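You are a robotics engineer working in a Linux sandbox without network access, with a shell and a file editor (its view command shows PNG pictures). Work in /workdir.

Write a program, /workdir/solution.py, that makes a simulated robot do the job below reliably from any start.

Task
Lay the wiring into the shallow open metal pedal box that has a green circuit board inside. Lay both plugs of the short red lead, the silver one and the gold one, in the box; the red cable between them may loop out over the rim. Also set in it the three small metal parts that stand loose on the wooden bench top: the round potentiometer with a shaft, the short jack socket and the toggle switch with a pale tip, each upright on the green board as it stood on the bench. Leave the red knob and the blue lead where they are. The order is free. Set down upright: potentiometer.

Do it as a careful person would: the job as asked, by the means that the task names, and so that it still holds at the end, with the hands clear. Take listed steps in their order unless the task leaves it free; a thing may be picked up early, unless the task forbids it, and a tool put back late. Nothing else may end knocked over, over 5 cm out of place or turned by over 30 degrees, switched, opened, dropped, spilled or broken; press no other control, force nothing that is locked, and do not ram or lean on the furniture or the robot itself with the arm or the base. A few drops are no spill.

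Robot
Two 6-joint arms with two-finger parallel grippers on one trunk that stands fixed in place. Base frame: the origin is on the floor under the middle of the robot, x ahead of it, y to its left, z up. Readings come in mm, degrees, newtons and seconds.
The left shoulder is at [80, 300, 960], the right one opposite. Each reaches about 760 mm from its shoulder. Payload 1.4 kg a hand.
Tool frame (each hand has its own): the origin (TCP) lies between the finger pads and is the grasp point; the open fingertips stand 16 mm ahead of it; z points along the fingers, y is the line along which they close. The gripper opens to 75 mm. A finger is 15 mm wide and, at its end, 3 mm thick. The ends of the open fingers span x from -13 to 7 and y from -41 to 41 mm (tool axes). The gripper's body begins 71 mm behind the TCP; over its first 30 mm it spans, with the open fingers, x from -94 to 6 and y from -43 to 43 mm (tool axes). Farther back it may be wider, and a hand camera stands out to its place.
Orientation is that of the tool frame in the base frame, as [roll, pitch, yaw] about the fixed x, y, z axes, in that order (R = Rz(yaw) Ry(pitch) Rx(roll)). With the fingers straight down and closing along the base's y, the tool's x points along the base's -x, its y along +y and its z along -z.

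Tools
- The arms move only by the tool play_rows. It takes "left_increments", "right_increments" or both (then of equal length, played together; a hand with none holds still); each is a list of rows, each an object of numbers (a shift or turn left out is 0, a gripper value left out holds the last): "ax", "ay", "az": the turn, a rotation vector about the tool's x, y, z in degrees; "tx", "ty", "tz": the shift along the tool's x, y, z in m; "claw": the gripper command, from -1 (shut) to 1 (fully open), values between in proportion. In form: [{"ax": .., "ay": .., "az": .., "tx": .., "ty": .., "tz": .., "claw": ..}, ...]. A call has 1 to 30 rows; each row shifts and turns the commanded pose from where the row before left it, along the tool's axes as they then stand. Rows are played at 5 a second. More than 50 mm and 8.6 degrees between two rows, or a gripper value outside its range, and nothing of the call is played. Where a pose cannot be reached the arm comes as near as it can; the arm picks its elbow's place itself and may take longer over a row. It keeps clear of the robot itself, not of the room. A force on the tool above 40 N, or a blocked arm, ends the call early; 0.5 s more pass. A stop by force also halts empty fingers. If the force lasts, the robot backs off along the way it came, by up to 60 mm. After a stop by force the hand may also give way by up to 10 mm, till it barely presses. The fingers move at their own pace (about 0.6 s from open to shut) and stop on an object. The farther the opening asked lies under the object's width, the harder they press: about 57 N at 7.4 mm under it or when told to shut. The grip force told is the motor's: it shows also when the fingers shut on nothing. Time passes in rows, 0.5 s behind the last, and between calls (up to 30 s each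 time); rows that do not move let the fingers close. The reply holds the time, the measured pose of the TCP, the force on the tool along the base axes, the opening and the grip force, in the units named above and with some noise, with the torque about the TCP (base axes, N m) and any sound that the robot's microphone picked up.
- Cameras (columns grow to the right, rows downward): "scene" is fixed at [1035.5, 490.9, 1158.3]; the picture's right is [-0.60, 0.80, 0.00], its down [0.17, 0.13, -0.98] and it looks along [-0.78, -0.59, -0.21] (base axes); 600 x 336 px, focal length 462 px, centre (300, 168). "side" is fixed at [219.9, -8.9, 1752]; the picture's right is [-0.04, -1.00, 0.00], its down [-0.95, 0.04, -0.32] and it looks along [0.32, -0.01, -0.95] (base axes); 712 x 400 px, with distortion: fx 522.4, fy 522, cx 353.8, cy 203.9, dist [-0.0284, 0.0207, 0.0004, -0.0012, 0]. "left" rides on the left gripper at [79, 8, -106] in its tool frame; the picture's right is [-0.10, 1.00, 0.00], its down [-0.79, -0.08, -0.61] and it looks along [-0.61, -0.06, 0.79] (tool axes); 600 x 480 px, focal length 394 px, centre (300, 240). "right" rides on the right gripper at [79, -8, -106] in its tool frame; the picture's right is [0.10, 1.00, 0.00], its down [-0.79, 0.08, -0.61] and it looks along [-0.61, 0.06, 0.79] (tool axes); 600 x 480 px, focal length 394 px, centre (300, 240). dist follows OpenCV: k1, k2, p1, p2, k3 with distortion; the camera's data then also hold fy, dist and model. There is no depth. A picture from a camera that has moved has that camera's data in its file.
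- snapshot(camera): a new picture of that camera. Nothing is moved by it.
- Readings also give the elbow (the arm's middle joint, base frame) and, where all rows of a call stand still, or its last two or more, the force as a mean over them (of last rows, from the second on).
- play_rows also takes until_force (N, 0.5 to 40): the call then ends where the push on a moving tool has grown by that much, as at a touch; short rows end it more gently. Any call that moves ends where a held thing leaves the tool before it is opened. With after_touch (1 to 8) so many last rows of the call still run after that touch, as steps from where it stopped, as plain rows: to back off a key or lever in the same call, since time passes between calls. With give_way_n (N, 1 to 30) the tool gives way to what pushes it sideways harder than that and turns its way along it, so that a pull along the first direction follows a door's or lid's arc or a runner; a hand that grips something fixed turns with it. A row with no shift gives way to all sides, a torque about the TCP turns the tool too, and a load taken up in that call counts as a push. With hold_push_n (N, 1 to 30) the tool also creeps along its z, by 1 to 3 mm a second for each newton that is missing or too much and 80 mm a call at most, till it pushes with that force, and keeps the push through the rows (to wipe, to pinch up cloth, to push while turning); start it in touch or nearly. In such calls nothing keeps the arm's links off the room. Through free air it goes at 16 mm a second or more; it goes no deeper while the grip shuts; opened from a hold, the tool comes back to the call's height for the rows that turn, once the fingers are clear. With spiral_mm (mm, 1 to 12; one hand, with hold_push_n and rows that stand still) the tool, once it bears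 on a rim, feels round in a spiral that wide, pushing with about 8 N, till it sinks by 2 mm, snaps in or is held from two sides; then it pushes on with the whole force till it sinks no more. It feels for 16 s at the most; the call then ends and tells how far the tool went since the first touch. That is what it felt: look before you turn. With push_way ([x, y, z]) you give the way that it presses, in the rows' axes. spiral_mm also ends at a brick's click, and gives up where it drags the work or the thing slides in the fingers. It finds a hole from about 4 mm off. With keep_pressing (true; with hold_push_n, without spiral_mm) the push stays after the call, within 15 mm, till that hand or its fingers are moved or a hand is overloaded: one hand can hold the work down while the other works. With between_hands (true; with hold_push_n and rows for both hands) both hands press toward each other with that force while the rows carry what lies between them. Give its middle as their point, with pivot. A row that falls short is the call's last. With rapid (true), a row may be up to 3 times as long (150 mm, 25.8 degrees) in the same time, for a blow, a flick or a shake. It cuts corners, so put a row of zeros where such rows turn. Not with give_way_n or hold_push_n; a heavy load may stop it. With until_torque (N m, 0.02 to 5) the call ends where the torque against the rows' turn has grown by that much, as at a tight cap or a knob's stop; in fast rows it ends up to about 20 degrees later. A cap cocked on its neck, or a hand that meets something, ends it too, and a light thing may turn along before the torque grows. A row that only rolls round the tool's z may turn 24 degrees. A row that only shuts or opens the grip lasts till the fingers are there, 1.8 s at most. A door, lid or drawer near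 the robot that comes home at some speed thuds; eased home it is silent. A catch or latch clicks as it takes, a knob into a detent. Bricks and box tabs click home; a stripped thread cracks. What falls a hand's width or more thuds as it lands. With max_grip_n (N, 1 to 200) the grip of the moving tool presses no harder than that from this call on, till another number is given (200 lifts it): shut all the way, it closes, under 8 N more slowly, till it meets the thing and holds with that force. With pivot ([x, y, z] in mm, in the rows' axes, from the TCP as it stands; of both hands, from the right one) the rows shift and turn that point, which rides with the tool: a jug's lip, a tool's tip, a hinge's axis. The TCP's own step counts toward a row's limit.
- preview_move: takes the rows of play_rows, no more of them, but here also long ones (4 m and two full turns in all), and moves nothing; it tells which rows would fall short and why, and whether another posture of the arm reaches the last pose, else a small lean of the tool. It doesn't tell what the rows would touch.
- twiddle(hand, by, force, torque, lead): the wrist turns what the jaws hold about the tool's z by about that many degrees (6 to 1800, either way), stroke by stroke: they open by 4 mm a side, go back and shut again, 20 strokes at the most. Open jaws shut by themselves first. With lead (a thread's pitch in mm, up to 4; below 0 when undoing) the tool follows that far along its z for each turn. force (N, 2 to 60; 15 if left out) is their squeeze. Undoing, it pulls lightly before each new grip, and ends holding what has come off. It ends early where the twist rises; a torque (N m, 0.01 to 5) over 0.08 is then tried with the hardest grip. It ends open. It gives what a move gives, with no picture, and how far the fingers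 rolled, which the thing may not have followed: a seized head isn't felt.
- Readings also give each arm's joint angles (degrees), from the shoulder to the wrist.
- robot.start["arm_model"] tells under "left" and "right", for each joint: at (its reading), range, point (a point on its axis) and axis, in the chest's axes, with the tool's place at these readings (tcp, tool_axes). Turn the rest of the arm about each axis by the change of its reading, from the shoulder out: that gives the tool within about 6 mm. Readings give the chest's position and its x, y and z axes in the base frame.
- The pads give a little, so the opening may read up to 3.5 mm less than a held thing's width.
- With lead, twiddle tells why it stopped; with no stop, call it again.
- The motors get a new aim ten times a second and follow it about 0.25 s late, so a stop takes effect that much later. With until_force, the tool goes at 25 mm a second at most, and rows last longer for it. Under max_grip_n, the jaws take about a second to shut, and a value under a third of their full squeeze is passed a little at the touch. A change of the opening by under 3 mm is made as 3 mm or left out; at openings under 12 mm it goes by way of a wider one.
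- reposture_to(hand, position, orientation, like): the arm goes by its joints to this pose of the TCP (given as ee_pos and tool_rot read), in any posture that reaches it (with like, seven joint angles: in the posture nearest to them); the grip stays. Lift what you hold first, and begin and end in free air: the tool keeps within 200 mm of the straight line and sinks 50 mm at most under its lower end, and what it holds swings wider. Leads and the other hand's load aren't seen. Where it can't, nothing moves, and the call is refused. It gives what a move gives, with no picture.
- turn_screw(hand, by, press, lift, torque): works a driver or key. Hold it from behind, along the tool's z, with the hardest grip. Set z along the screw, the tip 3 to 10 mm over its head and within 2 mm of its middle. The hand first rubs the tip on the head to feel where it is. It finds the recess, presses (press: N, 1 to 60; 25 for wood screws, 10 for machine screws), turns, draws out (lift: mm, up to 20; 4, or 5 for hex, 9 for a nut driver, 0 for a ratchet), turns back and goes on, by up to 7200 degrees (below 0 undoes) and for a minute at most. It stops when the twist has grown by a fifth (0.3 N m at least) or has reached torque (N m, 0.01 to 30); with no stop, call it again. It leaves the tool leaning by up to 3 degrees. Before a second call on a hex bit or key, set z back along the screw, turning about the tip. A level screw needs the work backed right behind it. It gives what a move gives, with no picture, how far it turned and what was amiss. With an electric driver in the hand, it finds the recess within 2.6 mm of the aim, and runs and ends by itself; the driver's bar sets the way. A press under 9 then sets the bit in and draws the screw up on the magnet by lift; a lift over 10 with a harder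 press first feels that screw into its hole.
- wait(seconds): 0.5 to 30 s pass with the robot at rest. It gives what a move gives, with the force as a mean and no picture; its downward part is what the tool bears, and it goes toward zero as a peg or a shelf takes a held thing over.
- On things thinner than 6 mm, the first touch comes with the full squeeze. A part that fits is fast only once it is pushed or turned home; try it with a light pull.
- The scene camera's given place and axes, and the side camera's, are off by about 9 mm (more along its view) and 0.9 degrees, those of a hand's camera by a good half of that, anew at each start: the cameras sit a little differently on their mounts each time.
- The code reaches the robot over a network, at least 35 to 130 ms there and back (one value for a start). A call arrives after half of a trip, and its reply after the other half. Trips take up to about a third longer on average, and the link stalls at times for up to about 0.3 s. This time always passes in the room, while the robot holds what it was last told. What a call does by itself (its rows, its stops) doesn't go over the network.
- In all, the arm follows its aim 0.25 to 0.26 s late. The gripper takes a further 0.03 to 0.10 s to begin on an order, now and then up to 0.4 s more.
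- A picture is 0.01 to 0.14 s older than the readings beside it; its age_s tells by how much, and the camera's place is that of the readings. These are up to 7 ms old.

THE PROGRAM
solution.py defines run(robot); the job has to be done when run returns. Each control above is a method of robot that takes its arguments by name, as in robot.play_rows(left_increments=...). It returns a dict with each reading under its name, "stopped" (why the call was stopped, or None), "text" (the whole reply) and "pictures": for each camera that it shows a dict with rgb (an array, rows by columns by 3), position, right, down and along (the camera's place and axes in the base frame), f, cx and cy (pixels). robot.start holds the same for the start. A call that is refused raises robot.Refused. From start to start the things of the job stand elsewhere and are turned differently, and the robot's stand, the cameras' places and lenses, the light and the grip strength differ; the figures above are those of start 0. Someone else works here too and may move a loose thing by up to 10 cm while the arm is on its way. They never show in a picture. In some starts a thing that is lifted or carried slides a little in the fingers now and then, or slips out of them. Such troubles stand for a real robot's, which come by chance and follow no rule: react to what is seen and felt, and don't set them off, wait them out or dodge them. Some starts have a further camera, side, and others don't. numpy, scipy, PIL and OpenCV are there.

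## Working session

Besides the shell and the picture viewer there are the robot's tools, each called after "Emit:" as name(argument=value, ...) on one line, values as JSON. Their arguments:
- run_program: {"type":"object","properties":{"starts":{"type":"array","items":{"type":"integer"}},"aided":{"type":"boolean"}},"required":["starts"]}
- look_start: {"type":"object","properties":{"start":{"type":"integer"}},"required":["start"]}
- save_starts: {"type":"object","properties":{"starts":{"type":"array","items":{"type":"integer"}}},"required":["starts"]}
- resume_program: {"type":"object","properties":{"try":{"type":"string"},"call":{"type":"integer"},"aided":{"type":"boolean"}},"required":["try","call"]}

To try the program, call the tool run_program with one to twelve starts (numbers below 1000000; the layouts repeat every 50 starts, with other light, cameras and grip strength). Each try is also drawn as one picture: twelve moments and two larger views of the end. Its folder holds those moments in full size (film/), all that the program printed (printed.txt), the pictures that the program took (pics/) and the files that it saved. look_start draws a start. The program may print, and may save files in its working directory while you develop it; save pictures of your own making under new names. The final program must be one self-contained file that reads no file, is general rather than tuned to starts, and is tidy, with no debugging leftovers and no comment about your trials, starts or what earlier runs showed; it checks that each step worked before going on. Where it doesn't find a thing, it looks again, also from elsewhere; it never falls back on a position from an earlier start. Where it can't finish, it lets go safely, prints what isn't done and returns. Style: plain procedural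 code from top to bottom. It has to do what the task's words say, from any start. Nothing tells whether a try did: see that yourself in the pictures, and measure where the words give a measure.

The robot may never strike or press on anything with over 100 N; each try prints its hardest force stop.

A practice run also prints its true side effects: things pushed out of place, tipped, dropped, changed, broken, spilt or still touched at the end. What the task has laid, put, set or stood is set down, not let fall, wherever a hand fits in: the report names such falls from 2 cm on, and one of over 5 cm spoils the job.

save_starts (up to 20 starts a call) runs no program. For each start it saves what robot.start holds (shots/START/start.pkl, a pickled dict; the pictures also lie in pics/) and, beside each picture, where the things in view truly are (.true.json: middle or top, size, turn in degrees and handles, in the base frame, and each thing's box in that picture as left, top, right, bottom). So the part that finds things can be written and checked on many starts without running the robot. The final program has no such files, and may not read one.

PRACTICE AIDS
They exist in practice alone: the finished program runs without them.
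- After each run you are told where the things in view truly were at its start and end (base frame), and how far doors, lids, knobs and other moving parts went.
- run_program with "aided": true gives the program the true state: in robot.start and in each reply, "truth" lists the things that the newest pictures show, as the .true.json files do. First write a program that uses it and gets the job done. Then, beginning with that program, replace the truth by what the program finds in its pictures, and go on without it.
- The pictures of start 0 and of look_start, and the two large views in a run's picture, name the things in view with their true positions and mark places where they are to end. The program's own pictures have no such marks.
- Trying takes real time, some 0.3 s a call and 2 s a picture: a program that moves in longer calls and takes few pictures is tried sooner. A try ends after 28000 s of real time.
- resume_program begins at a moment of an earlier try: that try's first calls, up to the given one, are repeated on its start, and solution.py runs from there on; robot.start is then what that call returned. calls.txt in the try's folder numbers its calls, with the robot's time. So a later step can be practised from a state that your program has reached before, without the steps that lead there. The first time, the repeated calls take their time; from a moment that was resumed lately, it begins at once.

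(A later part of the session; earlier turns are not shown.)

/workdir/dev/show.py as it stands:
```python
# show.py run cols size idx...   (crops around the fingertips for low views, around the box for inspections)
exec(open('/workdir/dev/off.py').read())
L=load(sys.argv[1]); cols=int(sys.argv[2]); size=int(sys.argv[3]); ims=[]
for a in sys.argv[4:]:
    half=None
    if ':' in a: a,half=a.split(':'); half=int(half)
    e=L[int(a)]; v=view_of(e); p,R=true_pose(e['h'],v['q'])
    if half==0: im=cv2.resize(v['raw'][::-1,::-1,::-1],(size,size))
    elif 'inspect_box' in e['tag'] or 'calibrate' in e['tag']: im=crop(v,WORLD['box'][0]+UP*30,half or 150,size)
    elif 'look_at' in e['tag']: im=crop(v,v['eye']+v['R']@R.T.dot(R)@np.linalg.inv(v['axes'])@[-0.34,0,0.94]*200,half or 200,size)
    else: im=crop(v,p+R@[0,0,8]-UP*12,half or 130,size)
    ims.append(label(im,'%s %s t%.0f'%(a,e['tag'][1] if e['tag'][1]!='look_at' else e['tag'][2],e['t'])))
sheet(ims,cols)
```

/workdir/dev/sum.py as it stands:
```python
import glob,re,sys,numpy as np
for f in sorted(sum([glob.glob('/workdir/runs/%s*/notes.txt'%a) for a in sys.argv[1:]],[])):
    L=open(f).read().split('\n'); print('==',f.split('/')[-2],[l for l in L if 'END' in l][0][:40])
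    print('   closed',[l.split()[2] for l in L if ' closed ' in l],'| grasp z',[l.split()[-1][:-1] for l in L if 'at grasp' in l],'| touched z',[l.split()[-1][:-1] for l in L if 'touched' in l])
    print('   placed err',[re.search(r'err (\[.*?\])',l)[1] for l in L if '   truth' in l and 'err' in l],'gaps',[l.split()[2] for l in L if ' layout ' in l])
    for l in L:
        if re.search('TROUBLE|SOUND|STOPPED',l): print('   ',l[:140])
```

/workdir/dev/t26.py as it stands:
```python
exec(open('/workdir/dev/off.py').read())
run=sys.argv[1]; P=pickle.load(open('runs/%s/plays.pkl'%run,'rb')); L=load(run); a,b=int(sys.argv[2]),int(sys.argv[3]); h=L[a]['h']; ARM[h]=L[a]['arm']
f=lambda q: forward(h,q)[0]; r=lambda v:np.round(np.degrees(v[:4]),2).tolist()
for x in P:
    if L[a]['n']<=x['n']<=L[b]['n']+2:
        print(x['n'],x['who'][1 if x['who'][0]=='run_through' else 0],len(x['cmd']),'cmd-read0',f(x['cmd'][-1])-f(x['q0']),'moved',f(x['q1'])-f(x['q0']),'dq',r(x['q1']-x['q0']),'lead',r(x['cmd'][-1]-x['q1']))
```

View /workdir/m.png

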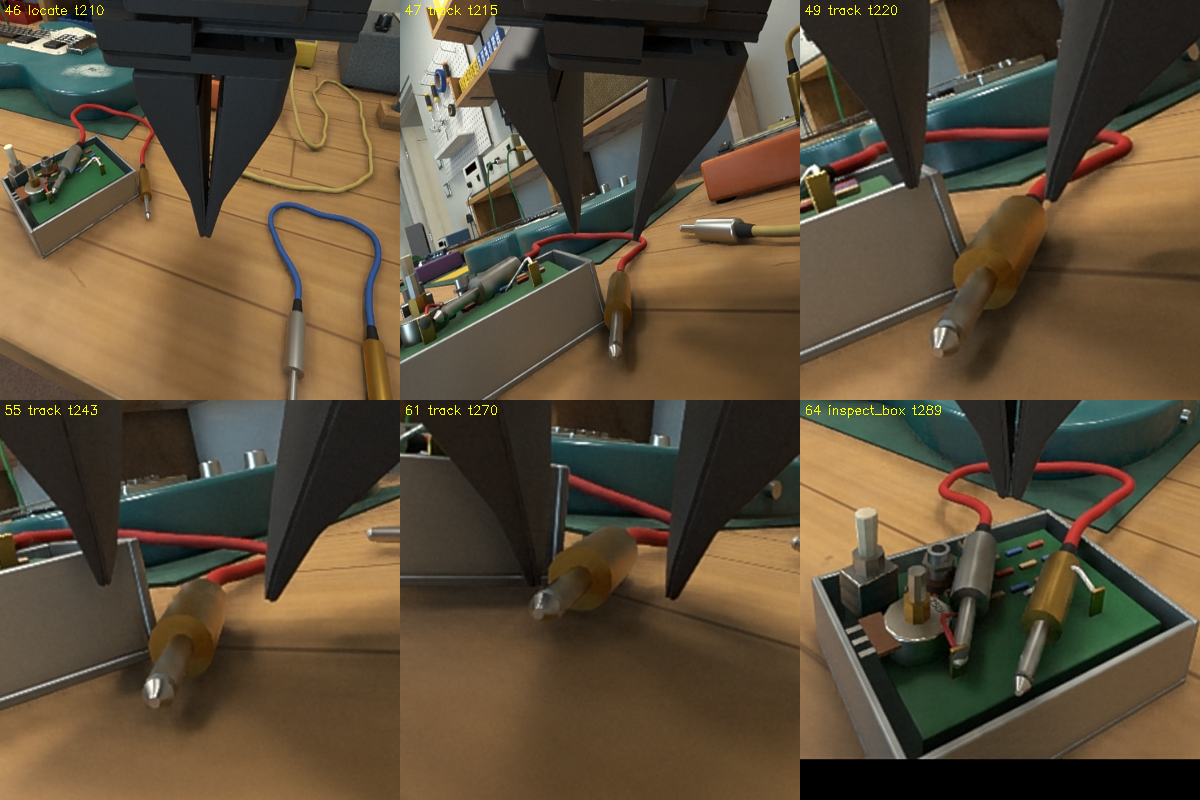

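Emit:
run_program(starts=[67,68,70,71,166,129], aided=true)

```text
start 67: the program ran to its end; ended at 233 s after 144 calls; force stops 0; side effects: none; picture: runs/028_start67/film.png
truly, at the start (base frame, mm): red lead silver plug middle [463.0, -185.0, 867.0], turned -90.0 degrees; open pedal chassis middle [528.0, -32.0, 880.0], turned 100.0 degrees; red lead gold plug middle [463.0, -245.0, 867.0], turned 90.0 degrees; potentiometer middle [518.0, 208.0, 875.0], turned 169.0 degrees; spare jack middle [550.0, 294.0, 868.0], turned 123.0 degrees; spare toggle middle [634.0, 132.0, 880.0], turned 90.0 degrees; blue lead silver plug middle [463.0, -325.0, 867.0], turned -90.0 degrees; spare knob middle [470.0, 230.0, 867.0], turned 90.0 degrees; blue lead gold plug middle [463.0, -385.0, 867.0], turned 90.0 degrees; blue lead middle [575.0, -349.0, 864.0]; red lead middle [575.0, -209.0, 864.0]; rechargeable battery middle [500.0, -505.0, 889.0], turned -90.0 degrees; rechargeable battery middle [500.0, -535.0, 889.0], turned -90.0 degrees; battery holder middle [500.0, -550.0, 871.0], turned -90.0 degrees; rechargeable battery middle [500.0, -565.0, 889.0], turned -90.0 degrees; guitar lead silver plug middle [681.0, -157.0, 867.0], turned 151.0 degrees
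truly, at the end (base frame, mm): red lead silver plug middle [522.0, -42.0, 895.0], turned 113.0 degrees; open pedal chassis middle [528.0, -32.0, 880.0], turned 100.0 degrees; red lead gold plug middle [531.0, -78.0, 896.0], turned 100.0 degrees; potentiometer middle [503.0, -18.0, 903.0], turned 145.0 degrees; spare jack middle [549.0, -16.0, 896.0], turned 78.0 degrees; spare toggle middle [521.0, 7.0, 908.0], turned 70.0 degrees; blue lead gold plug middle [463.0, -385.0, 867.0], turned 90.0 degrees; blue lead silver plug middle [463.0, -325.0, 867.0], turned -90.0 degrees; spare knob middle [470.0, 230.0, 867.0], turned 90.0 degrees; rechargeable battery middle [500.0, -505.0, 889.0], turned -90.0 degrees; rechargeable battery middle [500.0, -535.0, 889.0], turned -90.0 degrees; battery holder middle [500.0, -550.0, 871.0], turned -90.0 degrees; rechargeable battery middle [500.0, -565.0, 889.0], turned -90.0 degrees; blue lead middle [575.0, -349.0, 864.0]; rechargeable battery middle [500.0, -595.0, 889.0], turned -90.0 degrees; battery tester middle [680.0, -500.0, 901.0], turned -90.0 degrees
truly, parts that move: tuner power switch turns from -12 (shut) to 12 (open) degrees: -12 at the start, -12 to -12 on the way, -12 at the end; guitar volume knob turns from 0 (shut) to 300 (open) degrees: 300 at the start, 300 to 300 on the way, 300 at the end; guitar tone knob turns from 0 (shut) to 300 (open) degrees: 300 at the start, 300 to 300 on the way, 300 at the end
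The jack is in the box.
The potentiometer is in the box.
The toggle is in the box.
The silver plug is in the box.
The gold plug is in the box.

start 68: the program ran to its end; ended at 235 s after 144 calls; force stops 0; side effects: none; picture: runs/028_start68/film.png
truly, at the start (base frame, mm): red lead silver plug middle [463.0, -135.0, 867.0], turned -90.0 degrees; open pedal chassis middle [546.0, 27.0, 880.0], turned -72.0 degrees; red lead gold plug middle [463.0, -195.0, 867.0], turned 90.0 degrees; potentiometer middle [563.0, 235.0, 875.0], turned 35.0 degrees; spare jack middle [530.0, 135.0, 868.0], turned 70.0 degrees; spare toggle middle [520.0, 267.0, 880.0], turned -169.0 degrees; spare knob middle [470.0, 280.0, 867.0], turned 90.0 degrees; blue lead silver plug middle [463.0, -275.0, 867.0], turned -90.0 degrees; blue lead gold plug middle [463.0, -335.0, 867.0], turned 90.0 degrees; blue lead middle [575.0, -299.0, 864.0]; rechargeable battery middle [500.0, -455.0, 889.0], turned -90.0 degrees; rechargeable battery middle [500.0, -485.0, 889.0], turned -90.0 degrees; battery holder middle [500.0, -500.0, 871.0], turned -90.0 degrees; red lead middle [575.0, -159.0, 864.0]; rechargeable battery middle [500.0, -515.0, 889.0], turned -90.0 degrees; rechargeable battery middle [500.0, -545.0, 889.0], turned -90.0 degrees
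truly, at the end (base frame, mm): red lead silver plug middle [547.0, 14.0, 896.0], turned -124.0 degrees; open pedal chassis middle [547.0, 26.0, 880.0], turned -73.0 degrees; red lead gold plug middle [554.0, -15.0, 896.0], turned -95.0 degrees; potentiometer middle [561.0, 47.0, 903.0], turned 14.0 degrees; spare jack middle [523.0, 27.0, 896.0], turned 58.0 degrees; spare toggle middle [529.0, 58.0, 908.0], turned 172.0 degrees; blue lead gold plug middle [463.0, -335.0, 867.0], turned 90.0 degrees; blue lead silver plug middle [463.0, -275.0, 867.0], turned -90.0 degrees; spare knob middle [470.0, 280.0, 867.0], turned 90.0 degrees; rechargeable battery middle [500.0, -455.0, 889.0], turned -90.0 degrees; rechargeable battery middle [500.0, -485.0, 889.0], turned -90.0 degrees; rechargeable battery middle [500.0, -515.0, 889.0], turned -90.0 degrees; battery holder middle [500.0, -500.0, 871.0], turned -90.0 degrees; rechargeable battery middle [500.0, -545.0, 889.0], turned -90.0 degrees; blue lead middle [575.0, -299.0, 864.0]; guitar pickup middle [490.0, -670.0, 869.0], turned -100.0 degrees
truly, parts that move: tuner power switch turns from -12 (shut) to 12 (open) degrees: -12 at the start, -12 to -12 on the way, -12 at the end
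The jack is in the box.
The potentiometer is in the box.
The toggle is in the box.
The silver plug is in the box.
The gold plug is in the box.

start 70: the program ran to its end; ended at 242 s after 156 calls; force stops 0; side effects: none; picture: runs/028_start70/film.png
truly, at the start (base frame, mm): red lead silver plug middle [513.0, -135.0, 867.0], turned -90.0 degrees; open pedal chassis middle [577.0, -4.0, 880.0], turned 55.0 degrees; red lead gold plug middle [513.0, -195.0, 867.0], turned 90.0 degrees; potentiometer middle [551.0, 128.0, 875.0], turned -162.0 degrees; spare jack middle [675.0, 302.0, 868.0], turned -149.0 degrees; spare toggle middle [659.0, 148.0, 880.0], turned -39.0 degrees; spare knob middle [520.0, 280.0, 867.0], turned 90.0 degrees; blue lead silver plug middle [513.0, -275.0, 867.0], turned -90.0 degrees; blue lead gold plug middle [513.0, -335.0, 867.0], turned 90.0 degrees; rechargeable battery middle [550.0, -455.0, 889.0], turned -90.0 degrees; blue lead middle [625.0, -299.0, 864.0]; rechargeable battery middle [550.0, -485.0, 889.0], turned -90.0 degrees; battery holder middle [550.0, -500.0, 871.0], turned -90.0 degrees; rechargeable battery middle [550.0, -515.0, 889.0], turned -90.0 degrees; red lead middle [625.0, -159.0, 864.0]; rechargeable battery middle [550.0, -545.0, 889.0], turned -90.0 degrees
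truly, at the end (base frame, mm): red lead silver plug middle [555.0, -19.0, 896.0], turned 79.0 degrees; open pedal chassis middle [577.0, -6.0, 880.0], turned 55.0 degrees; red lead gold plug middle [549.0, -45.0, 896.0], turned 65.0 degrees; potentiometer middle [563.0, 23.0, 903.0], turned -174.0 degrees; spare jack middle [553.0, 2.0, 896.0], turned 179.0 degrees; spare toggle middle [574.0, 43.0, 908.0], turned -47.0 degrees; blue lead gold plug middle [513.0, -335.0, 867.0], turned 90.0 degrees; spare knob middle [520.0, 280.0, 867.0], turned 90.0 degrees; blue lead silver plug middle [513.0, -275.0, 867.0], turned -90.0 degrees; rechargeable battery middle [550.0, -455.0, 889.0], turned -90.0 degrees; rechargeable battery middle [550.0, -485.0, 889.0], turned -90.0 degrees; rechargeable battery middle [550.0, -515.0, 889.0], turned -90.0 degrees; battery holder middle [550.0, -500.0, 871.0], turned -90.0 degrees; rechargeable battery middle [550.0, -545.0, 889.0], turned -90.0 degrees; blue lead middle [625.0, -299.0, 864.0]; guitar pickup middle [540.0, -670.0, 869.0], turned -100.0 degrees
truly, parts that move: tuner power switch turns from -12 (shut) to 12 (open) degrees: -12 at the start, -12 to -12 on the way, -12 at the end; guitar sixth string slides from 0 (shut) to 3 (open) mm: -0 at the start, -0 to -0 on the way, -0 at the end; guitar fifth string slides from 0 (shut) to 3 (open) mm: -0 at the start, -0 to -0 on the way, -0 at the end; guitar volume knob turns from 0 (shut) to 300 (open) degrees: 300 at the start, 300 to 300 on the way, 300 at the end
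The jack is in the box.
The potentiometer is in the box.
The toggle is in the box.
The silver plug is in the box.
The gold plug is in the box.

start 71: the program ran to its end; ended at 691 s after 454 calls; force stops 0; side effects: none; picture: runs/028_start71/film.png
truly, at the start (base frame, mm): red lead silver plug middle [463.0, -185.0, 867.0], turned -90.0 degrees; open pedal chassis middle [583.0, -31.0, 880.0], turned 70.0 degrees; red lead gold plug middle [463.0, -245.0, 867.0], turned 90.0 degrees; potentiometer middle [433.0, -16.0, 875.0], turned -173.0 degrees; spare jack middle [620.0, 188.0, 868.0], turned -60.0 degrees; spare toggle middle [467.0, 174.0, 880.0], turned 117.0 degrees; blue lead silver plug middle [463.0, -325.0, 867.0], turned -90.0 degrees; spare knob middle [470.0, 230.0, 867.0], turned 90.0 degrees; blue lead gold plug middle [463.0, -385.0, 867.0], turned 90.0 degrees; blue lead middle [575.0, -349.0, 864.0]; red lead middle [575.0, -209.0, 864.0]; rechargeable battery middle [500.0, -505.0, 889.0], turned -90.0 degrees; rechargeable battery middle [500.0, -535.0, 889.0], turned -90.0 degrees; battery holder middle [500.0, -550.0, 871.0], turned -90.0 degrees; rechargeable battery middle [500.0, -565.0, 889.0], turned -90.0 degrees; guitar lead silver plug middle [681.0, -157.0, 867.0], turned 151.0 degrees
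truly, at the end (base frame, mm): red lead silver plug middle [538.0, -58.0, 896.0], turned 100.0 degrees; open pedal chassis middle [542.0, -41.0, 880.0], turned 98.0 degrees; red lead gold plug middle [543.0, -87.0, 896.0], turned 103.0 degrees; potentiometer middle [548.0, -21.0, 903.0], turned 174.0 degrees; spare jack middle [522.0, -27.0, 896.0], turned -45.0 degrees; spare toggle middle [508.0, -4.0, 908.0], turned 117.0 degrees; blue lead gold plug middle [463.0, -385.0, 867.0], turned 90.0 degrees; blue lead silver plug middle [463.0, -325.0, 867.0], turned -90.0 degrees; spare knob middle [470.0, 230.0, 867.0], turned 90.0 degrees; rechargeable battery middle [500.0, -505.0, 889.0], turned -90.0 degrees; rechargeable battery middle [500.0, -535.0, 889.0], turned -90.0 degrees; battery holder middle [500.0, -550.0, 871.0], turned -90.0 degrees; rechargeable battery middle [500.0, -565.0, 889.0], turned -90.0 degrees; blue lead middle [575.0, -349.0, 864.0]; rechargeable battery middle [500.0, -595.0, 889.0], turned -90.0 degrees; guitar pickup middle [490.0, -720.0, 869.0], turned -100.0 degrees
truly, parts that move: tuner power switch turns from -12 (shut) to 12 (open) degrees: -12 at the start, -12 to -12 on the way, -12 at the end; guitar volume knob turns from 0 (shut) to 300 (open) degrees: 300 at the start, 300 to 300 on the way, 300 at the end; guitar tone knob turns from 0 (shut) to 300 (open) degrees: 300 at the start, 300 to 300 on the way, 300 at the end
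Trouble: the right arm is held up
Trouble: the right arm is held up
Trouble: the jack is not to be found
Trouble: the jack is not to be found
Trouble: the jack is not to be found
Trouble: the potentiometer is not to be found
Trouble: the potentiometer is not to be found
Trouble: the potentiometer is not to be found
Trouble: the potentiometer is not to be found
Not done: the jack is not in the box.
Not done: the potentiometer is not in the box.
The toggle is in the box.
The silver plug is in the box.
The gold plug is in the box.

start 166: the program ran to its end; ended at 244 s after 152 calls; force stops 0; side effects: none; picture: runs/028_start166/film.png
truly, at the start (base frame, mm): red lead silver plug middle [463.0, -185.0, 867.0], turned -90.0 degrees; open pedal chassis middle [578.0, -73.0, 880.0], turned 171.0 degrees; red lead gold plug middle [463.0, -245.0, 867.0], turned 90.0 degrees; potentiometer middle [574.0, 109.0, 875.0], turned 151.0 degrees; spare jack middle [510.0, 257.0, 868.0], turned 150.0 degrees; spare toggle middle [487.0, 128.0, 880.0], turned -39.0 degrees; blue lead silver plug middle [463.0, -325.0, 867.0], turned -90.0 degrees; spare knob middle [470.0, 230.0, 867.0], turned 90.0 degrees; blue lead gold plug middle [463.0, -385.0, 867.0], turned 90.0 degrees; blue lead middle [575.0, -349.0, 864.0]; red lead middle [575.0, -209.0, 864.0]; rechargeable battery middle [500.0, -505.0, 889.0], turned -90.0 degrees; rechargeable battery middle [500.0, -535.0, 889.0], turned -90.0 degrees; battery holder middle [500.0, -550.0, 871.0], turned -90.0 degrees; rechargeable battery middle [500.0, -565.0, 889.0], turned -90.0 degrees; guitar lead silver plug middle [681.0, -157.0, 867.0], turned 151.0 degrees
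truly, at the end (base frame, mm): red lead silver plug middle [592.0, -83.0, 896.0], turned -26.0 degrees; open pedal chassis middle [578.0, -72.0, 880.0], turned 172.0 degrees; red lead gold plug middle [586.0, -105.0, 897.0], turned -33.0 degrees; potentiometer middle [580.0, -46.0, 903.0], turned 131.0 degrees; spare jack middle [537.0, -84.0, 896.0], turned 108.0 degrees; spare toggle middle [544.0, -52.0, 908.0], turned -39.0 degrees; blue lead gold plug middle [463.0, -385.0, 867.0], turned 90.0 degrees; blue lead silver plug middle [463.0, -325.0, 867.0], turned -90.0 degrees; spare knob middle [470.0, 230.0, 867.0], turned 90.0 degrees; rechargeable battery middle [500.0, -505.0, 889.0], turned -90.0 degrees; rechargeable battery middle [500.0, -535.0, 889.0], turned -90.0 degrees; battery holder middle [500.0, -550.0, 871.0], turned -90.0 degrees; rechargeable battery middle [500.0, -565.0, 889.0], turned -90.0 degrees; blue lead middle [575.0, -349.0, 864.0]; rechargeable battery middle [500.0, -595.0, 889.0], turned -90.0 degrees; battery tester middle [680.0, -500.0, 901.0], turned -90.0 degrees
truly, parts that move: tuner power switch turns from -12 (shut) to 12 (open) degrees: -12 at the start, -12 to -12 on the way, -12 at the end; guitar tone knob turns from 0 (shut) to 300 (open) degrees: 300 at the start, 300 to 300 on the way, 300 at the end; battery tester contact arm turns from 0 (shut) to 110 (open) degrees: -0 at the start, -0 to -0 on the way, -0 at the end
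The jack is in the box.
The potentiometer is in the box.
The toggle is in the box.
The silver plug is in the box.
The gold plug is in the box.

start 129: the program ran to its end; ended at 371 s after 233 calls; force stops 0; side effects: none; picture: runs/028_start129/film.png
truly, at the start (base frame, mm): red lead silver plug middle [463.0, -135.0, 867.0], turned -90.0 degrees; open pedal chassis middle [538.0, -10.0, 880.0], turned -26.0 degrees; red lead gold plug middle [463.0, -195.0, 867.0], turned 90.0 degrees; potentiometer middle [536.0, 121.0, 875.0], turned -87.0 degrees; spare jack middle [466.0, 208.0, 868.0], turned -123.0 degrees; spare toggle middle [579.0, 207.0, 880.0], turned -161.0 degrees; spare knob middle [470.0, 280.0, 867.0], turned 90.0 degrees; blue lead silver plug middle [463.0, -275.0, 867.0], turned -90.0 degrees; blue lead gold plug middle [463.0, -335.0, 867.0], turned 90.0 degrees; blue lead middle [575.0, -299.0, 864.0]; rechargeable battery middle [500.0, -455.0, 889.0], turned -90.0 degrees; rechargeable battery middle [500.0, -485.0, 889.0], turned -90.0 degrees; battery holder middle [500.0, -500.0, 871.0], turned -90.0 degrees; red lead middle [575.0, -159.0, 864.0]; rechargeable battery middle [500.0, -515.0, 889.0], turned -90.0 degrees; rechargeable battery middle [500.0, -545.0, 889.0], turned -90.0 degrees
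truly, at the end (base frame, mm): red lead silver plug middle [545.0, 13.0, 895.0], turned 93.0 degrees; open pedal chassis middle [538.0, -10.0, 880.0], turned -26.0 degrees; red lead gold plug middle [529.0, -25.0, 895.0], turned 82.0 degrees; potentiometer middle [502.0, 3.0, 903.0], turned -99.0 degrees; spare jack middle [530.0, 24.0, 896.0], turned -133.0 degrees; spare toggle middle [512.0, 30.0, 908.0], turned 175.0 degrees; blue lead gold plug middle [463.0, -335.0, 867.0], turned 90.0 degrees; spare knob middle [470.0, 280.0, 867.0], turned 90.0 degrees; blue lead silver plug middle [463.0, -275.0, 867.0], turned -90.0 degrees; rechargeable battery middle [500.0, -455.0, 889.0], turned -90.0 degrees; rechargeable battery middle [500.0, -485.0, 889.0], turned -90.0 degrees; rechargeable battery middle [500.0, -515.0, 889.0], turned -90.0 degrees; battery holder middle [500.0, -500.0, 871.0], turned -90.0 degrees; rechargeable battery middle [500.0, -545.0, 889.0], turned -90.0 degrees; blue lead middle [575.0, -299.0, 864.0]; guitar pickup middle [490.0, -670.0, 869.0], turned -100.0 degrees
truly, parts that move: tuner power switch turns from -12 (shut) to 12 (open) degrees: -12 at the start, -12 to -12 on the way, -12 at the end; guitar tone knob turns from 0 (shut) to 300 (open) degrees: 300 at the start, 300 to 300 on the way, 300 at the end
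Trouble: the fingers do not get down to the gold plug
Trouble: the fingers do not get down to the gold plug
Trouble: the fingers do not get down to the gold plug
The jack is in the box.
The potentiometer is in the box.
The toggle is in the box.
The silver plug is in the box.
The gold plug is in the box.
```

```bash
cd /workdir && python dev/sum.py 028; sed -n '/===== silver plug/,$p' runs/028_start71/notes.txt | head -130 | cut -c1-160
```

```text
== 028_start129 [77] END 371.1 233 cpu 30.87 ['potentiom
   closed ['7.8', '4.5', '6.2', '14.1', '13.4'] | grasp z ['0.1', '-0.5', '-0.6', '-0.6', '-0.3', '', '18.5', '18.7', '8.9', '9.8', '9.8', '7.8', '9.2', '8.7', '4.6', '5.6'] | touched z ['-0.2', '', '-0.2', '2.4', '1.3']
   placed err ['[ 3.9  0.3 -0.5]', '[ 1.4  0.9 -0.5]', '[ 3.  -0.2 -1.5]', '[-0.7 -3.5 -1. ]', '[-0.1 -0.3  1. ]'] gaps ['5.6', '4.7', '4.9', '3.4', '2.6', '2.7', '1.8', '2.3']
    [48] TROUBLE the fingers do not get down to the gold plug
    [54] TROUBLE the fingers do not get down to the gold plug
    [60] TROUBLE the fingers do not get down to the gold plug
== 028_start166 [48] END 243.6 152 cpu 20.71 ['jack', 'p
   closed ['7.7', '4.7', '6.5', '13.7', '13.3'] | grasp z ['0.4', '', '-0.2', '-0.', '4.8', '5.7', '5.4'] | touched z ['0.7', '1.4', '1.1', '2.4', '0.9']
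   placed err ['[ 0.5 -2.1 -0.5]', '[ 3.  -2.8 -1.5]', '[ 3.1 -1.8 -0.5]', '[-2.6  2.  -1. ]', '[2.6 1.2 0. ]'] gaps ['6.6', '5.5', '5.4', '5.5', '-37.7']
== 028_start67 [46] END 232.8 144 cpu 19.88 ['jack', 'p
   closed ['8.0', '4.5', '6.3', '14.0', '13.6'] | grasp z ['0.6', '0.7', '-0.7', '-0.3', '0.6'] | touched z ['0.7', '0.5', '-0.4', '1.3', '3.5']
   placed err ['[ 1.8  1.1 -0.5]', '[-0.  -1.  -0.5]', '[ 2.9 -3.2 -0.5]', '[ 1.4 -0.5  0. ]', '[ 0.2  0.7 -1. ]'] gaps ['4.5', '4.5', '4.5', '4.6', '4.2']
== 028_start68 [49] END 234.8 144 cpu 20.98 ['jack', 'p
   closed ['8.1', '4.9', '6.5', '14.0', '14.0'] | grasp z ['-0.6', '0.7', '0.2', '-0.1', '0.6'] | touched z ['-0.4', '1.1', '1.2', '0.5', '0.4']
   placed err ['[ 0.7  0.3 -0.5]', '[ 2.1 -0.4 -1.5]', '[ 2.9  0.5 -2.5]', '[-0.7 -0.7  0. ]', '[ 1.4 -0.6  0. ]'] gaps ['7.7', '7.8', '7.5', '3.7', '3.5']
== 028_start70 [47] END 241.7 156 cpu 21.5 ['jack', 'po
   closed ['7.7', '4.9', '6.5', '14.0', '13.7'] | grasp z ['-1.1', '-0.8', '-1.1', '-0.2', '-0.7'] | touched z ['1.2', '-2.1', '-1.1', '2.4', '1.8']
   placed err ['[ 1.5  0.8 -3.5]', '[ 3.6 -0.3 -0.5]', '[ 3.5 -2.8 -1.5]', '[-0.1  0.5 -2. ]', '[ 2.9 -0.4  0. ]'] gaps ['5.5', '3.7', '1.3', '1.4', '0.4']
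== 028_start71 [176] END 691.1 454 cpu 51.94 ['toggle',
   closed ['7.9', '4.7', '6.5', '7.9', '13.7', '13.7', '13.7'] | grasp z ['0.1', '0.4', '0.5', '-1.8', '0.7', '-0.8', '5.1', '4.5'] | touched z ['', '1.4', '1.1', '1.4', '0.7', '1.5', '-1.9']
   placed err ['[-1.   1.5 -0.5]', '[-3.5  0.8 -0.5]', '[ 2.7 -2.1 -0.5]', '[ 1.1  2.5 -0.5]', '[1.5 1.4 0. ]', '[-2.4 -2.   0. ]', '[4.9 2.8 1. ]'] gaps ['4.4', '4.5', '3.8', '4.4', '3.9', '4.4', '2.4']
    [61] TROUBLE the right arm is held up
    [61] TROUBLE the right arm is held up
    [80] TROUBLE the jack is not to be found
    [96] TROUBLE the jack is not to be found
    [112] TROUBLE the jack is not to be found
    [125] TROUBLE the potentiometer is not to be found
    [138] TROUBLE the potentiometer is not to be found
    [151] TROUBLE the potentiometer is not to be found
    [164] TROUBLE the potentiometer is not to be found
[46] ===== silver plug 216.3 141
[47] survey [ 594.9 -196.1  860. ] gold plug None 0 
[47] survey [ 594.9 -196.1  860. ] silver plug None 0 
[48] survey [420, -200, 860.0] gold plug [ 485.  -242.1  867.5] 0.68 | err [-2.6 -1.5  0.8] tilt 90 yaw 90.0
[49] locate gold plug 0 [ 487.8 -244.6  864.8] [ 1. -0. -0.] 0.66 | err [ 0.2 -4.  -2.2] tilt 90 yaw 90.0
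[49] survey [420, -200, 860.0] silver plug [ 484.7 -181.8  867.4] 0.45 | err [-2.7 -1.5  0.6] tilt 90 yaw -90.0
[50] locate silver plug 0 [ 487.2 -181.8  864.4] [1. 0. 0.] 0.62 | err [-0.2 -1.4 -2.6] tilt 90 yaw -90.0
[50] grip silver plug {2: 0.8, -7: 3.9, -14: 6.3, 11: 4.0}
[50] layout 3.9 [602.3 -40.2 896. ] -7
[50] grasp silver plug tilt 48 44 az -1 w 37 lean 0 cost 1.32
[51] track silver plug [ 0.2 -0.2  2.2] 0.42 | err [ 0.  -1.6 -0.4] tilt 90 yaw -90.0
[51] at grasp [1.4 0.4 0.7]
[52] track silver plug [-1.5 -0.  -0.2] 0.41 | err [-1.5 -1.5 -0.5] tilt 90 yaw -90.0
[52] closed 13.7 [ 6.6 -0.   9.6]
[53] load silver plug 1 [0.9 0.2 0.3] [ 1.  -0.   0.1] 0 0.39 13.7 | err [-2.4 -1.3  0. ] tilt 86 yaw 129.0
[53] box 43 True [-1.1 -1.   0.6] [-0.1 -0.4 -0.6]
[53] release silver plug tilt 48 az -7 miss 6
[53] touched [-1.1 -1.2  0.7]
[54] load silver plug 1 [-0.1  0.2  0. ] [ 1. -0.  0.] 1 0.39 13.7 | err [-0.4 -0.7  0.2] tilt 87 yaw 112.0
[54]    truth | err [1.5 1.4 0. ] tilt 87 yaw 112.0
[55] box 39 True [ 1.6 -1.1 -0.5] [ 0.4 -0.3  0.3]
[55] inspect potentiometer 0 [-1.8  0.5  0.3] 0.5 | err [-0.7 -0.4 -0.5] tilt 0 yaw -164.0
[55] inspect toggle 0 [-1.8  0.9  0.5] 0.58 | err [-0.1  0.4 -0.8] tilt 0 yaw 104.0
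[55] inspect jack 0 [-0.7  0.2 -0.2] 0.71 | err [-0.1 -0.4 -0.6] tilt 0 yaw -43.0
[55] inspect silver plug 0 [-0.  -0.9 -1.4] 0.51 | err [ 0.4  0.2 -0.9] tilt 92 yaw 47.0
[55] ===== gold plug 259.2 170
[56] locate gold plug 0 [ 605.6 -142.3  867.2] [1.  0.3 0. ] 0.69 | err [-3.  -3.6 -1.3] tilt 86 yaw -143.0
[56] grip gold plug {2: 0.1, -7: 3.2, -14: 5.7, 11: 3.2}
[56] layout 4.4 [585.2 -73.  896. ] -19
[56] grasp gold plug tilt 44 44 az 16 w 37 lean 0 cost 0.06
[57] track gold plug [3.5 5.  0.6] 0.58 | err [ 0.5  1.4 -1.1] tilt 86 yaw -143.0
[57] grasp gold plug tilt 44 44 az 16 w 37 lean 0 cost 0.06
[58] track gold plug [ 1.5  0.4 -0.1] 0.58 | err [ 2.   1.8 -1.3] tilt 86 yaw -143.0
[58] at grasp [-0.3 -0.5 -0.8]
[59] track gold plug [-1.6  0.2  0.4] 0.41 | err [ 0.4  2.  -0.8] tilt 86 yaw -143.0
[59] closed 13.7 [5.6 0.  8.7]
[60] load gold plug 1 [-1.1  0.4  0.8] [ 1.  -0.1  0.2] 1 0.42 13.7 | err [-2.3  0.6 -0.1] tilt 80 yaw -164.0
[60] box 16 True [-2.2  0.8 -0.6] [ 0.   0.1 -0.1]
[60] release gold plug tilt 46 az -20 miss 6
[60] touched [0.9 0.4 1.5]
[61] load gold plug 1 [-0.2 -0.1  0.1] [ 0.9 -0.3  0.1] 0 0.46 13.7 | err [-1.8 -1.5  0.2] tilt 83 yaw -170.0
[61]    truth | err [-2.4 -2.   0. ] tilt 83 yaw -170.0
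[61] TROUBLE the right arm is held up
[61] TROUBLE the right arm is held up
[62] box 12 False [ 5.5  5.1 -2.8] [ -3.7 -14.9   3.9]
[62] inspect potentiometer 0 None 0 
[62] inspect toggle 0 None 0 
[62] inspect jack 0 None 0 
[62] inspect silver plug 0 [-6.1 15.3 -0.1] 0.25 | err [-5.8 -3.3  1.1] tilt 90 yaw 103.0
[63] box 0 False [0. 0. 0.] [0. 0. 0.]
[63] inspect potentiometer 25 None 0 
[63] inspect toggle 25 None 0 
[63] inspect jack 25 None 0 
[63] inspect silver plug 25 [-10.6  12.9   0.1] 0.15 | err [-11.5  -3.9   0.6] tilt 90 yaw 103.0
[64] box 12 False [-23.5  -1.5  28.7] [-30.9 -29.2  -1. ]
[64] inspect potentiometer -25 None 0 
[64] inspect toggle -25 None 0 
[64] inspect jack -25 None 0 
[64] inspect silver plug -25 [-16.1   8.9   0. ] 0.18 | err [-17.2  -7.4   0.1] tilt 90 yaw 103.0
[65] box 11 False [-4.8 -2.5 10.5] [-14.1 -24.8   2.3]
[65] inspect potentiometer 0 None 0 
[65] inspect toggle 0 None 0 
[65] inspect jack 0 None 0 
[65] inspect silver plug 0 [-6.  15.6  0.5] 0.17 | err [-5.8 -3.2  0.7] tilt 90 yaw 103.0
[65] ===== jack 324.5 206
[66] box 8 False [-12.1   5.1   8.7] [  9.4 -17.4  14.2]
[66] locate jack 0 None None 0 
[67] box 39 True [-0.3  1.5  0.8] [-0.4 -0.1 -0.1]
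[67] locate jack 25 [533.  -37.6 887.6] [0. 0. 1.] 0.18 | err [ 2.8 -2.7 -3.4] tilt 64 yaw -25.0
[68] box 34 True [ 1.  -1.3  0.5] [-2.  -0.4  0.2]
[68] locate jack -25 [ 674.4 -138.5  861.1] [0. 0. 1.] 0.14 | err [ 143.2 -102.3  -29.9] tilt 64 yaw -25.0
[69] survey [552.2 132.8 860. ] jack [636.3  90.9 858.9] 0.15 | err [105.2 127.1 -32.1] tilt 64 yaw -25.0
[70] survey [420, 200, 860.0] jack [495.7 169.6 859.9] 0.14 | err [-35.5 205.8 -31.1] tilt 64 yaw -25.0
[71] survey [630, 200, 860.0] jack [660.1 -18.9 860.7] 0.1 | err [128.9  17.4 -30.3] tilt 64 yaw -25.0
[72] survey [420, 20, 860.0] jack [530.5 -40.4 886.9] 0.17 | err [-0.6 -4.2 -4.1] tilt 64 yaw -25.0
[73] survey [630, 20, 860.0] jack [ 687.6 -157.6  859. ] 0.18 | err [ 156.4 -121.4  -32. ] tilt 64 yaw -25.0
[74] survey [420, 340, 860.0] jack [504.8 339.5 861.1] 0.19 | err [-26.3 375.7 -29.9] tilt 64 yaw -25.0
[75] survey [630, 340, 860.0] jack None 0 
[76] survey [420, -140, 860.0] jack [533.3 -38.8 887.6] 0.19 | err [ 2.1 -2.6 -3.4] tilt 64 yaw -25.0
[77] survey [630, -140, 860.0] jack [ 500.1 -321.6  860.6] 0.31 | err [ -31.1 -285.4  -30.4] tilt 64 yaw -25.0
[78] locate jack 0 [ 481.1 -328.6  860.1] [0. 0. 1.] 0.19 | err [ -50.1 -292.4  -30.9] tilt 64 yaw -25.0
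[79] locate jack 25 [ 467.2 -324.6  859.7] [0. 0. 1.] 0.14 | err [ -64.  -288.4  -31.3] tilt 64 yaw -25.0
[80] locate jack -25 [ 487.6 -341.7  860.5] [0. 0. 1.] 0.27 | err [ -43.5 -305.5  -30.5] tilt 64 yaw -25.0
[80] TROUBLE the jack is not to be found
[81] box 29 True [1.  2.4 0.2] [0.1 0.1 0.6]
[81] ===== jack 378.1 239
[82] box 34 True [-1.2 -0.1  0.9] [-0.   0.   0.4]
[82] locate jack 0 [680.6   3.5 862.6] [0. 0. 1.] 0.12 | err [150.6  39.9 -28.4] tilt 64 yaw -25.0
[83] box 32 True [0.3 1.  1.1] [-0.5 -0.5 -0.7]
[83] locate jack 25 [675.9 -28.1 860.4] [0. 0. 1.] 0.2 | err [145.6   7.1 -30.6] tilt 64 yaw -25.0
[84] box 33 True [ 1.4 -1.6  0.3] [-0.6  0.4  0.3]
[84] locate jack -25 None None 0 
[85] survey [552.6 132.2 860. ] jack [635.7  92.8 860.5] 0.15 | err [104.  129.6 -30.5] tilt 64 yaw -25.0
[86] survey [420, 200, 860.0] jack [377.3 280.7 859.9] 0.15 | err [-154.3  317.5  -31.1] tilt 64 yaw -25.0
[87] survey [630, 200, 860.0] jack [594.4   9.5 860.2] 0.12 | err [ 62.7  46.3 -30.8] tilt 64 yaw -25.0
[88] survey [420, 20, 860.0] jack [530.3 -39.7 886.7] 0.13 | err [-1.3 -2.9 -4.3] tilt 64 yaw -25.0
[89] survey [630, 20, 860.0] jack [ 697.8 -157.7  860.2] 0.19 | err [ 166.2 -120.9  -30.8] tilt 64 yaw -25.0
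[90] survey [420, 340, 860.0] jack [504.5 338.1 860.9] 0.13 | err [-27.1 374.9 -30.1] tilt 64 yaw -25.0
[91] survey [630, 340, 860.0] jack None 0 
[92] survey [420, -140, 860.0] jack [532.7 -34.7 887.7] 0.22 | err [ 1.   2.1 -3.3] tilt 64 yaw -25.0
[93] survey [630, -140, 860.0] jack [ 503.  -322.1  858.3] 0.27 | err [ -28.7 -285.3  -32.7] tilt 64 yaw -25.0
[94] locate jack 0 [ 600.  -296.8  860.1] [0. 0. 1.] 0.21 | err [  68.4 -260.   -30.9] tilt 64 yaw -25.0
[95] locate jack 25 [ 510.8 -326.9  860.3] [0. 0. 1.] 0.14 | err [ -20.8 -290.1  -30.7] tilt 64 yaw -25.0
[96] locate jack -25 [ 475.7 -339.9  860.7] [0. 0. 1.] 0.23 | err [ -56.  -303.1  -30.3] tilt 64 yaw -25.0
[96] TROUBLE the jack is not to be found
[97] box 31 True [0.5 3.3 0.5] [-0.1  0.4  0.3]
[97] ===== jack 428.0 272
[98] box 35 True [-2.3 -3.2  0.8] [-0.3  0.1 -0.2]
[98] locate jack 0 None None 0 
[99] box 32 True [-0.1  1.5 -0.1] [-0.6 -0.4 -0.3]
[99] locate jack 25 [677.    6.2 860.7] [0. 0. 1.] 0.17 | err [147.3  41.3 -30.3] tilt 64 yaw -25.0
[100] box 35 True [ 1.  -0.3  0.3] [-0.4  0.8  0.3]
[100] locate jack -25 None None 0 
[101] survey [551.7 133.5 860. ] jack [638.   92.3 858.9] 0.16 | err [107.2 127.9 -32.1] tilt 64 yaw -25.0
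[102] survey [420, 200, 860.0] jack [492.8 167.7 860. ] 0.13 | err [-38.  203.2 -31. ] tilt 64 yaw -25.0
[103] survey [630, 200, 860.0] jack [595.9  10.1 860.4] 0.14 | err [ 65.1  45.6 -30.6] tilt 64 yaw -25.0
[104] survey [420, 20, 860.0] jack [534.7 -41.7 887.6] 0.23 | err [ 4.  -6.1 -3.4] tilt 64 yaw -25.0
[105] survey [630, 20, 860.0] jack [ 700.8 -150.2  860. ] 0.19 | err [ 170.1 -114.7  -31. ] tilt 64 yaw -25.0
[106] survey [420, 340, 860.0] jack [505.9 339.3 861.3] 0.16 | err [-24.9 374.8 -29.7] tilt 64 yaw -25.0
[107] survey [630, 340, 860.0] jack None 0 
[108] survey [420, -140, 860.0] jack [ 472.3 -322.6  860.2] 0.19 | err [ -58.4 -287.   -30.8] tilt 64 yaw -25.0
[109] survey [630, -140, 860.0] jack [ 502.2 -318.4  860.8] 0.26 | err [ -28.5 -282.9  -30.2] tilt 64 yaw -25.0
[110] locate jack 0 [ 478.2 -329.   861. ] [0. 0. 1.] 0.21 | err [ -52.6 -293.5  -30. ] tilt 64 yaw -25.0
[111] locate jack 25 [ 508.3 -324.6  860.9] [0. 0. 1.] 0.13 | err [ -22.4 -289.1  -30.1] tilt 64 yaw -25.0
[112] locate jack -25 [ 497.4 -341.6  860.5] [0. 0. 1.] 0.23 | err [ -33.3 -306.1  -30.5] tilt 64 yaw -25.0
[112] TROUBLE the jack is not to be found
[113] box 31 True [1.5 1.6 0.4] [-0.1  0.   0.3]
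[113] ===== potentiometer 477.5 305
[114] box 33 True [-1.  -0.2 -0.3] [0.2 0.2 0. ]
[114] locate potentiometer 0 None None 0 
```

View /workdir/runs/028_start71/film.png

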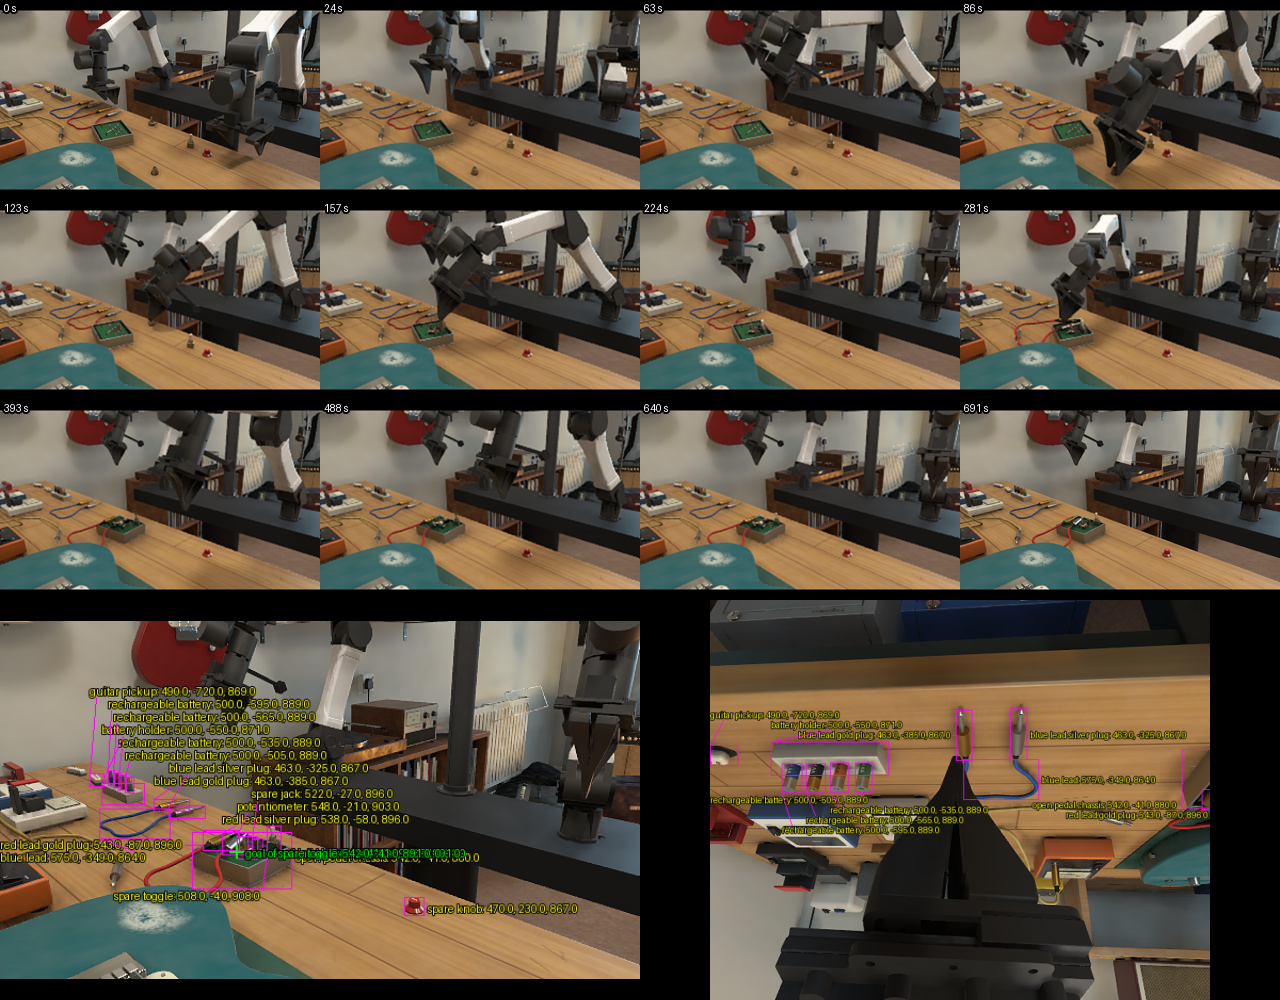

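```bash
cd /workdir && python dev/t26.py 028_start71 60 62; sed -n 183,203p runs/028_start71/calls.txt | cut -c1-250; python dev/show.py 028_start71 3 420 55 60 61 62:0 67:0 176
```

```text
184 glide 7 cmd-read0 [ 0.1  3.5 -9.5] moved [-1.2  1.2 -8.3] dq [1.35, -8.56, -15.83, 17.2] lead [0.27, -0.81, -1.11, 0.45]
185 nudge 3 cmd-read0 [ 4.4  4.5 -0.2] moved [2.1 1.2 0.7] dq [-0.01, -0.25, -0.47, -0.18] lead [0.32, -0.62, -0.64, -0.4]
186 glide 5 cmd-read0 [ -1.6   0.7 -12.4] moved [-1.3 -0.8 -8.6] dq [0.04, -0.05, 1.8, -1.55] lead [0.24, -0.63, -0.32, 0.08]
187 nudge 3 cmd-read0 [ 0.7  2.  -5.4] moved [0.2 0.  0.1] dq [-0.01, -0.05, -0.11, 0.05] lead [0.25, -0.81, -0.21, -0.33]
188 nudge 3 cmd-read0 [ 0.5  2.  -7.5] moved [-0.  -0.  -0.1] dq [0.02, 0.07, 0.2, -0.21] lead [0.23, -1.11, -0.41, -0.18]
189 nudge 3 cmd-read0 [ 0.5  2.1 -9.3] moved [0.9 0.7 0.3] dq [-0.01, -0.09, -0.17, -0.13] lead [0.24, -1.24, -0.24, -0.15]
190 nudge 3 cmd-read0 [ -0.2   1.5 -11.5] moved [ 0.4  0.5 -0.4] dq [0.04, 0.09, 0.35, -0.52] lead [0.2, -1.55, -0.6, 0.25]
192 ease 3 cmd-read0 [-0.2  0.4 -4. ] moved [ 0.3 -0.5  0.4] dq [-0.07, 0.02, -0.05, 0.04] lead [0.14, -0.57, -0.16, 0.05]
193 set_fingers 4 cmd-read0 [-0.5  0.9 -4.4] moved [ 0.2 -0.9  0.1] dq [-0.03, -0.18, -0.36, 0.39] lead [0.17, -0.4, 0.2, -0.33]
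194 glide 9 cmd-read0 [ 2.3  3.2 38.2] moved [-7.1 -3.9  3.7] dq [-0.11, 1.65, 1.69, 0.75] lead [0.26, 2.46, -1.51, -1.06]
195 ease 5 cmd-read0 [1.1 0.8 3.7] moved [-0.9 -0.4 -1.5] dq [-0.0, 0.12, 0.5, -0.23] lead [0.03, 0.15, -0.67, 0.12]
196 glide 9 cmd-read0 [ 3.7  2.2 41.5] moved [-7.3 -3.5  4.8] dq [0.01, 1.24, 0.67, 1.7] lead [0.02, 2.91, -1.12, -1.68]
197 ease 5 cmd-read0 [1.2 0.7 3.7] moved [-0.6  0.2 -1.7] dq [0.01, 0.07, 0.46, -0.33] lead [-0.0, 0.23, -0.58, 0.16]
198 travel 14 cmd-read0 [-30.   24.4  81.8] moved [-29.9  24.8  75.3] dq [-3.3, 3.8, -13.16, 15.14] lead [-0.09, 0.89, 0.32, -0.25]
200 travel 8 cmd-read0 [ 23.8 -14.1 -15.2] moved [ 22.2 -14.   -9.5] dq [-5.71, -3.6, -3.23, 0.26] lead [-0.15, -0.8, -0.21, -0.14]
183 279.2 s snapshot
184 281.5 s play_rows
185 282.6 s play_rows
186 284.2 s play_rows
187 285.4 s play_rows
188 286.5 s play_rows
189 287.7 s play_rows
190 288.9 s play_rows
191 289.0 s snapshot
192 290.2 s play_rows
193 296.4 s play_rows
194 298.7 s play_rows
195 300.3 s play_rows
196 302.7 s play_rows
197 304.2 s play_rows
198 307.6 s play_rows
199 307.7 s snapshot
200 311.1 s play_rows
201 311.2 s snapshot
202 315.7 s play_rows
203 315.8 s snapshot
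```

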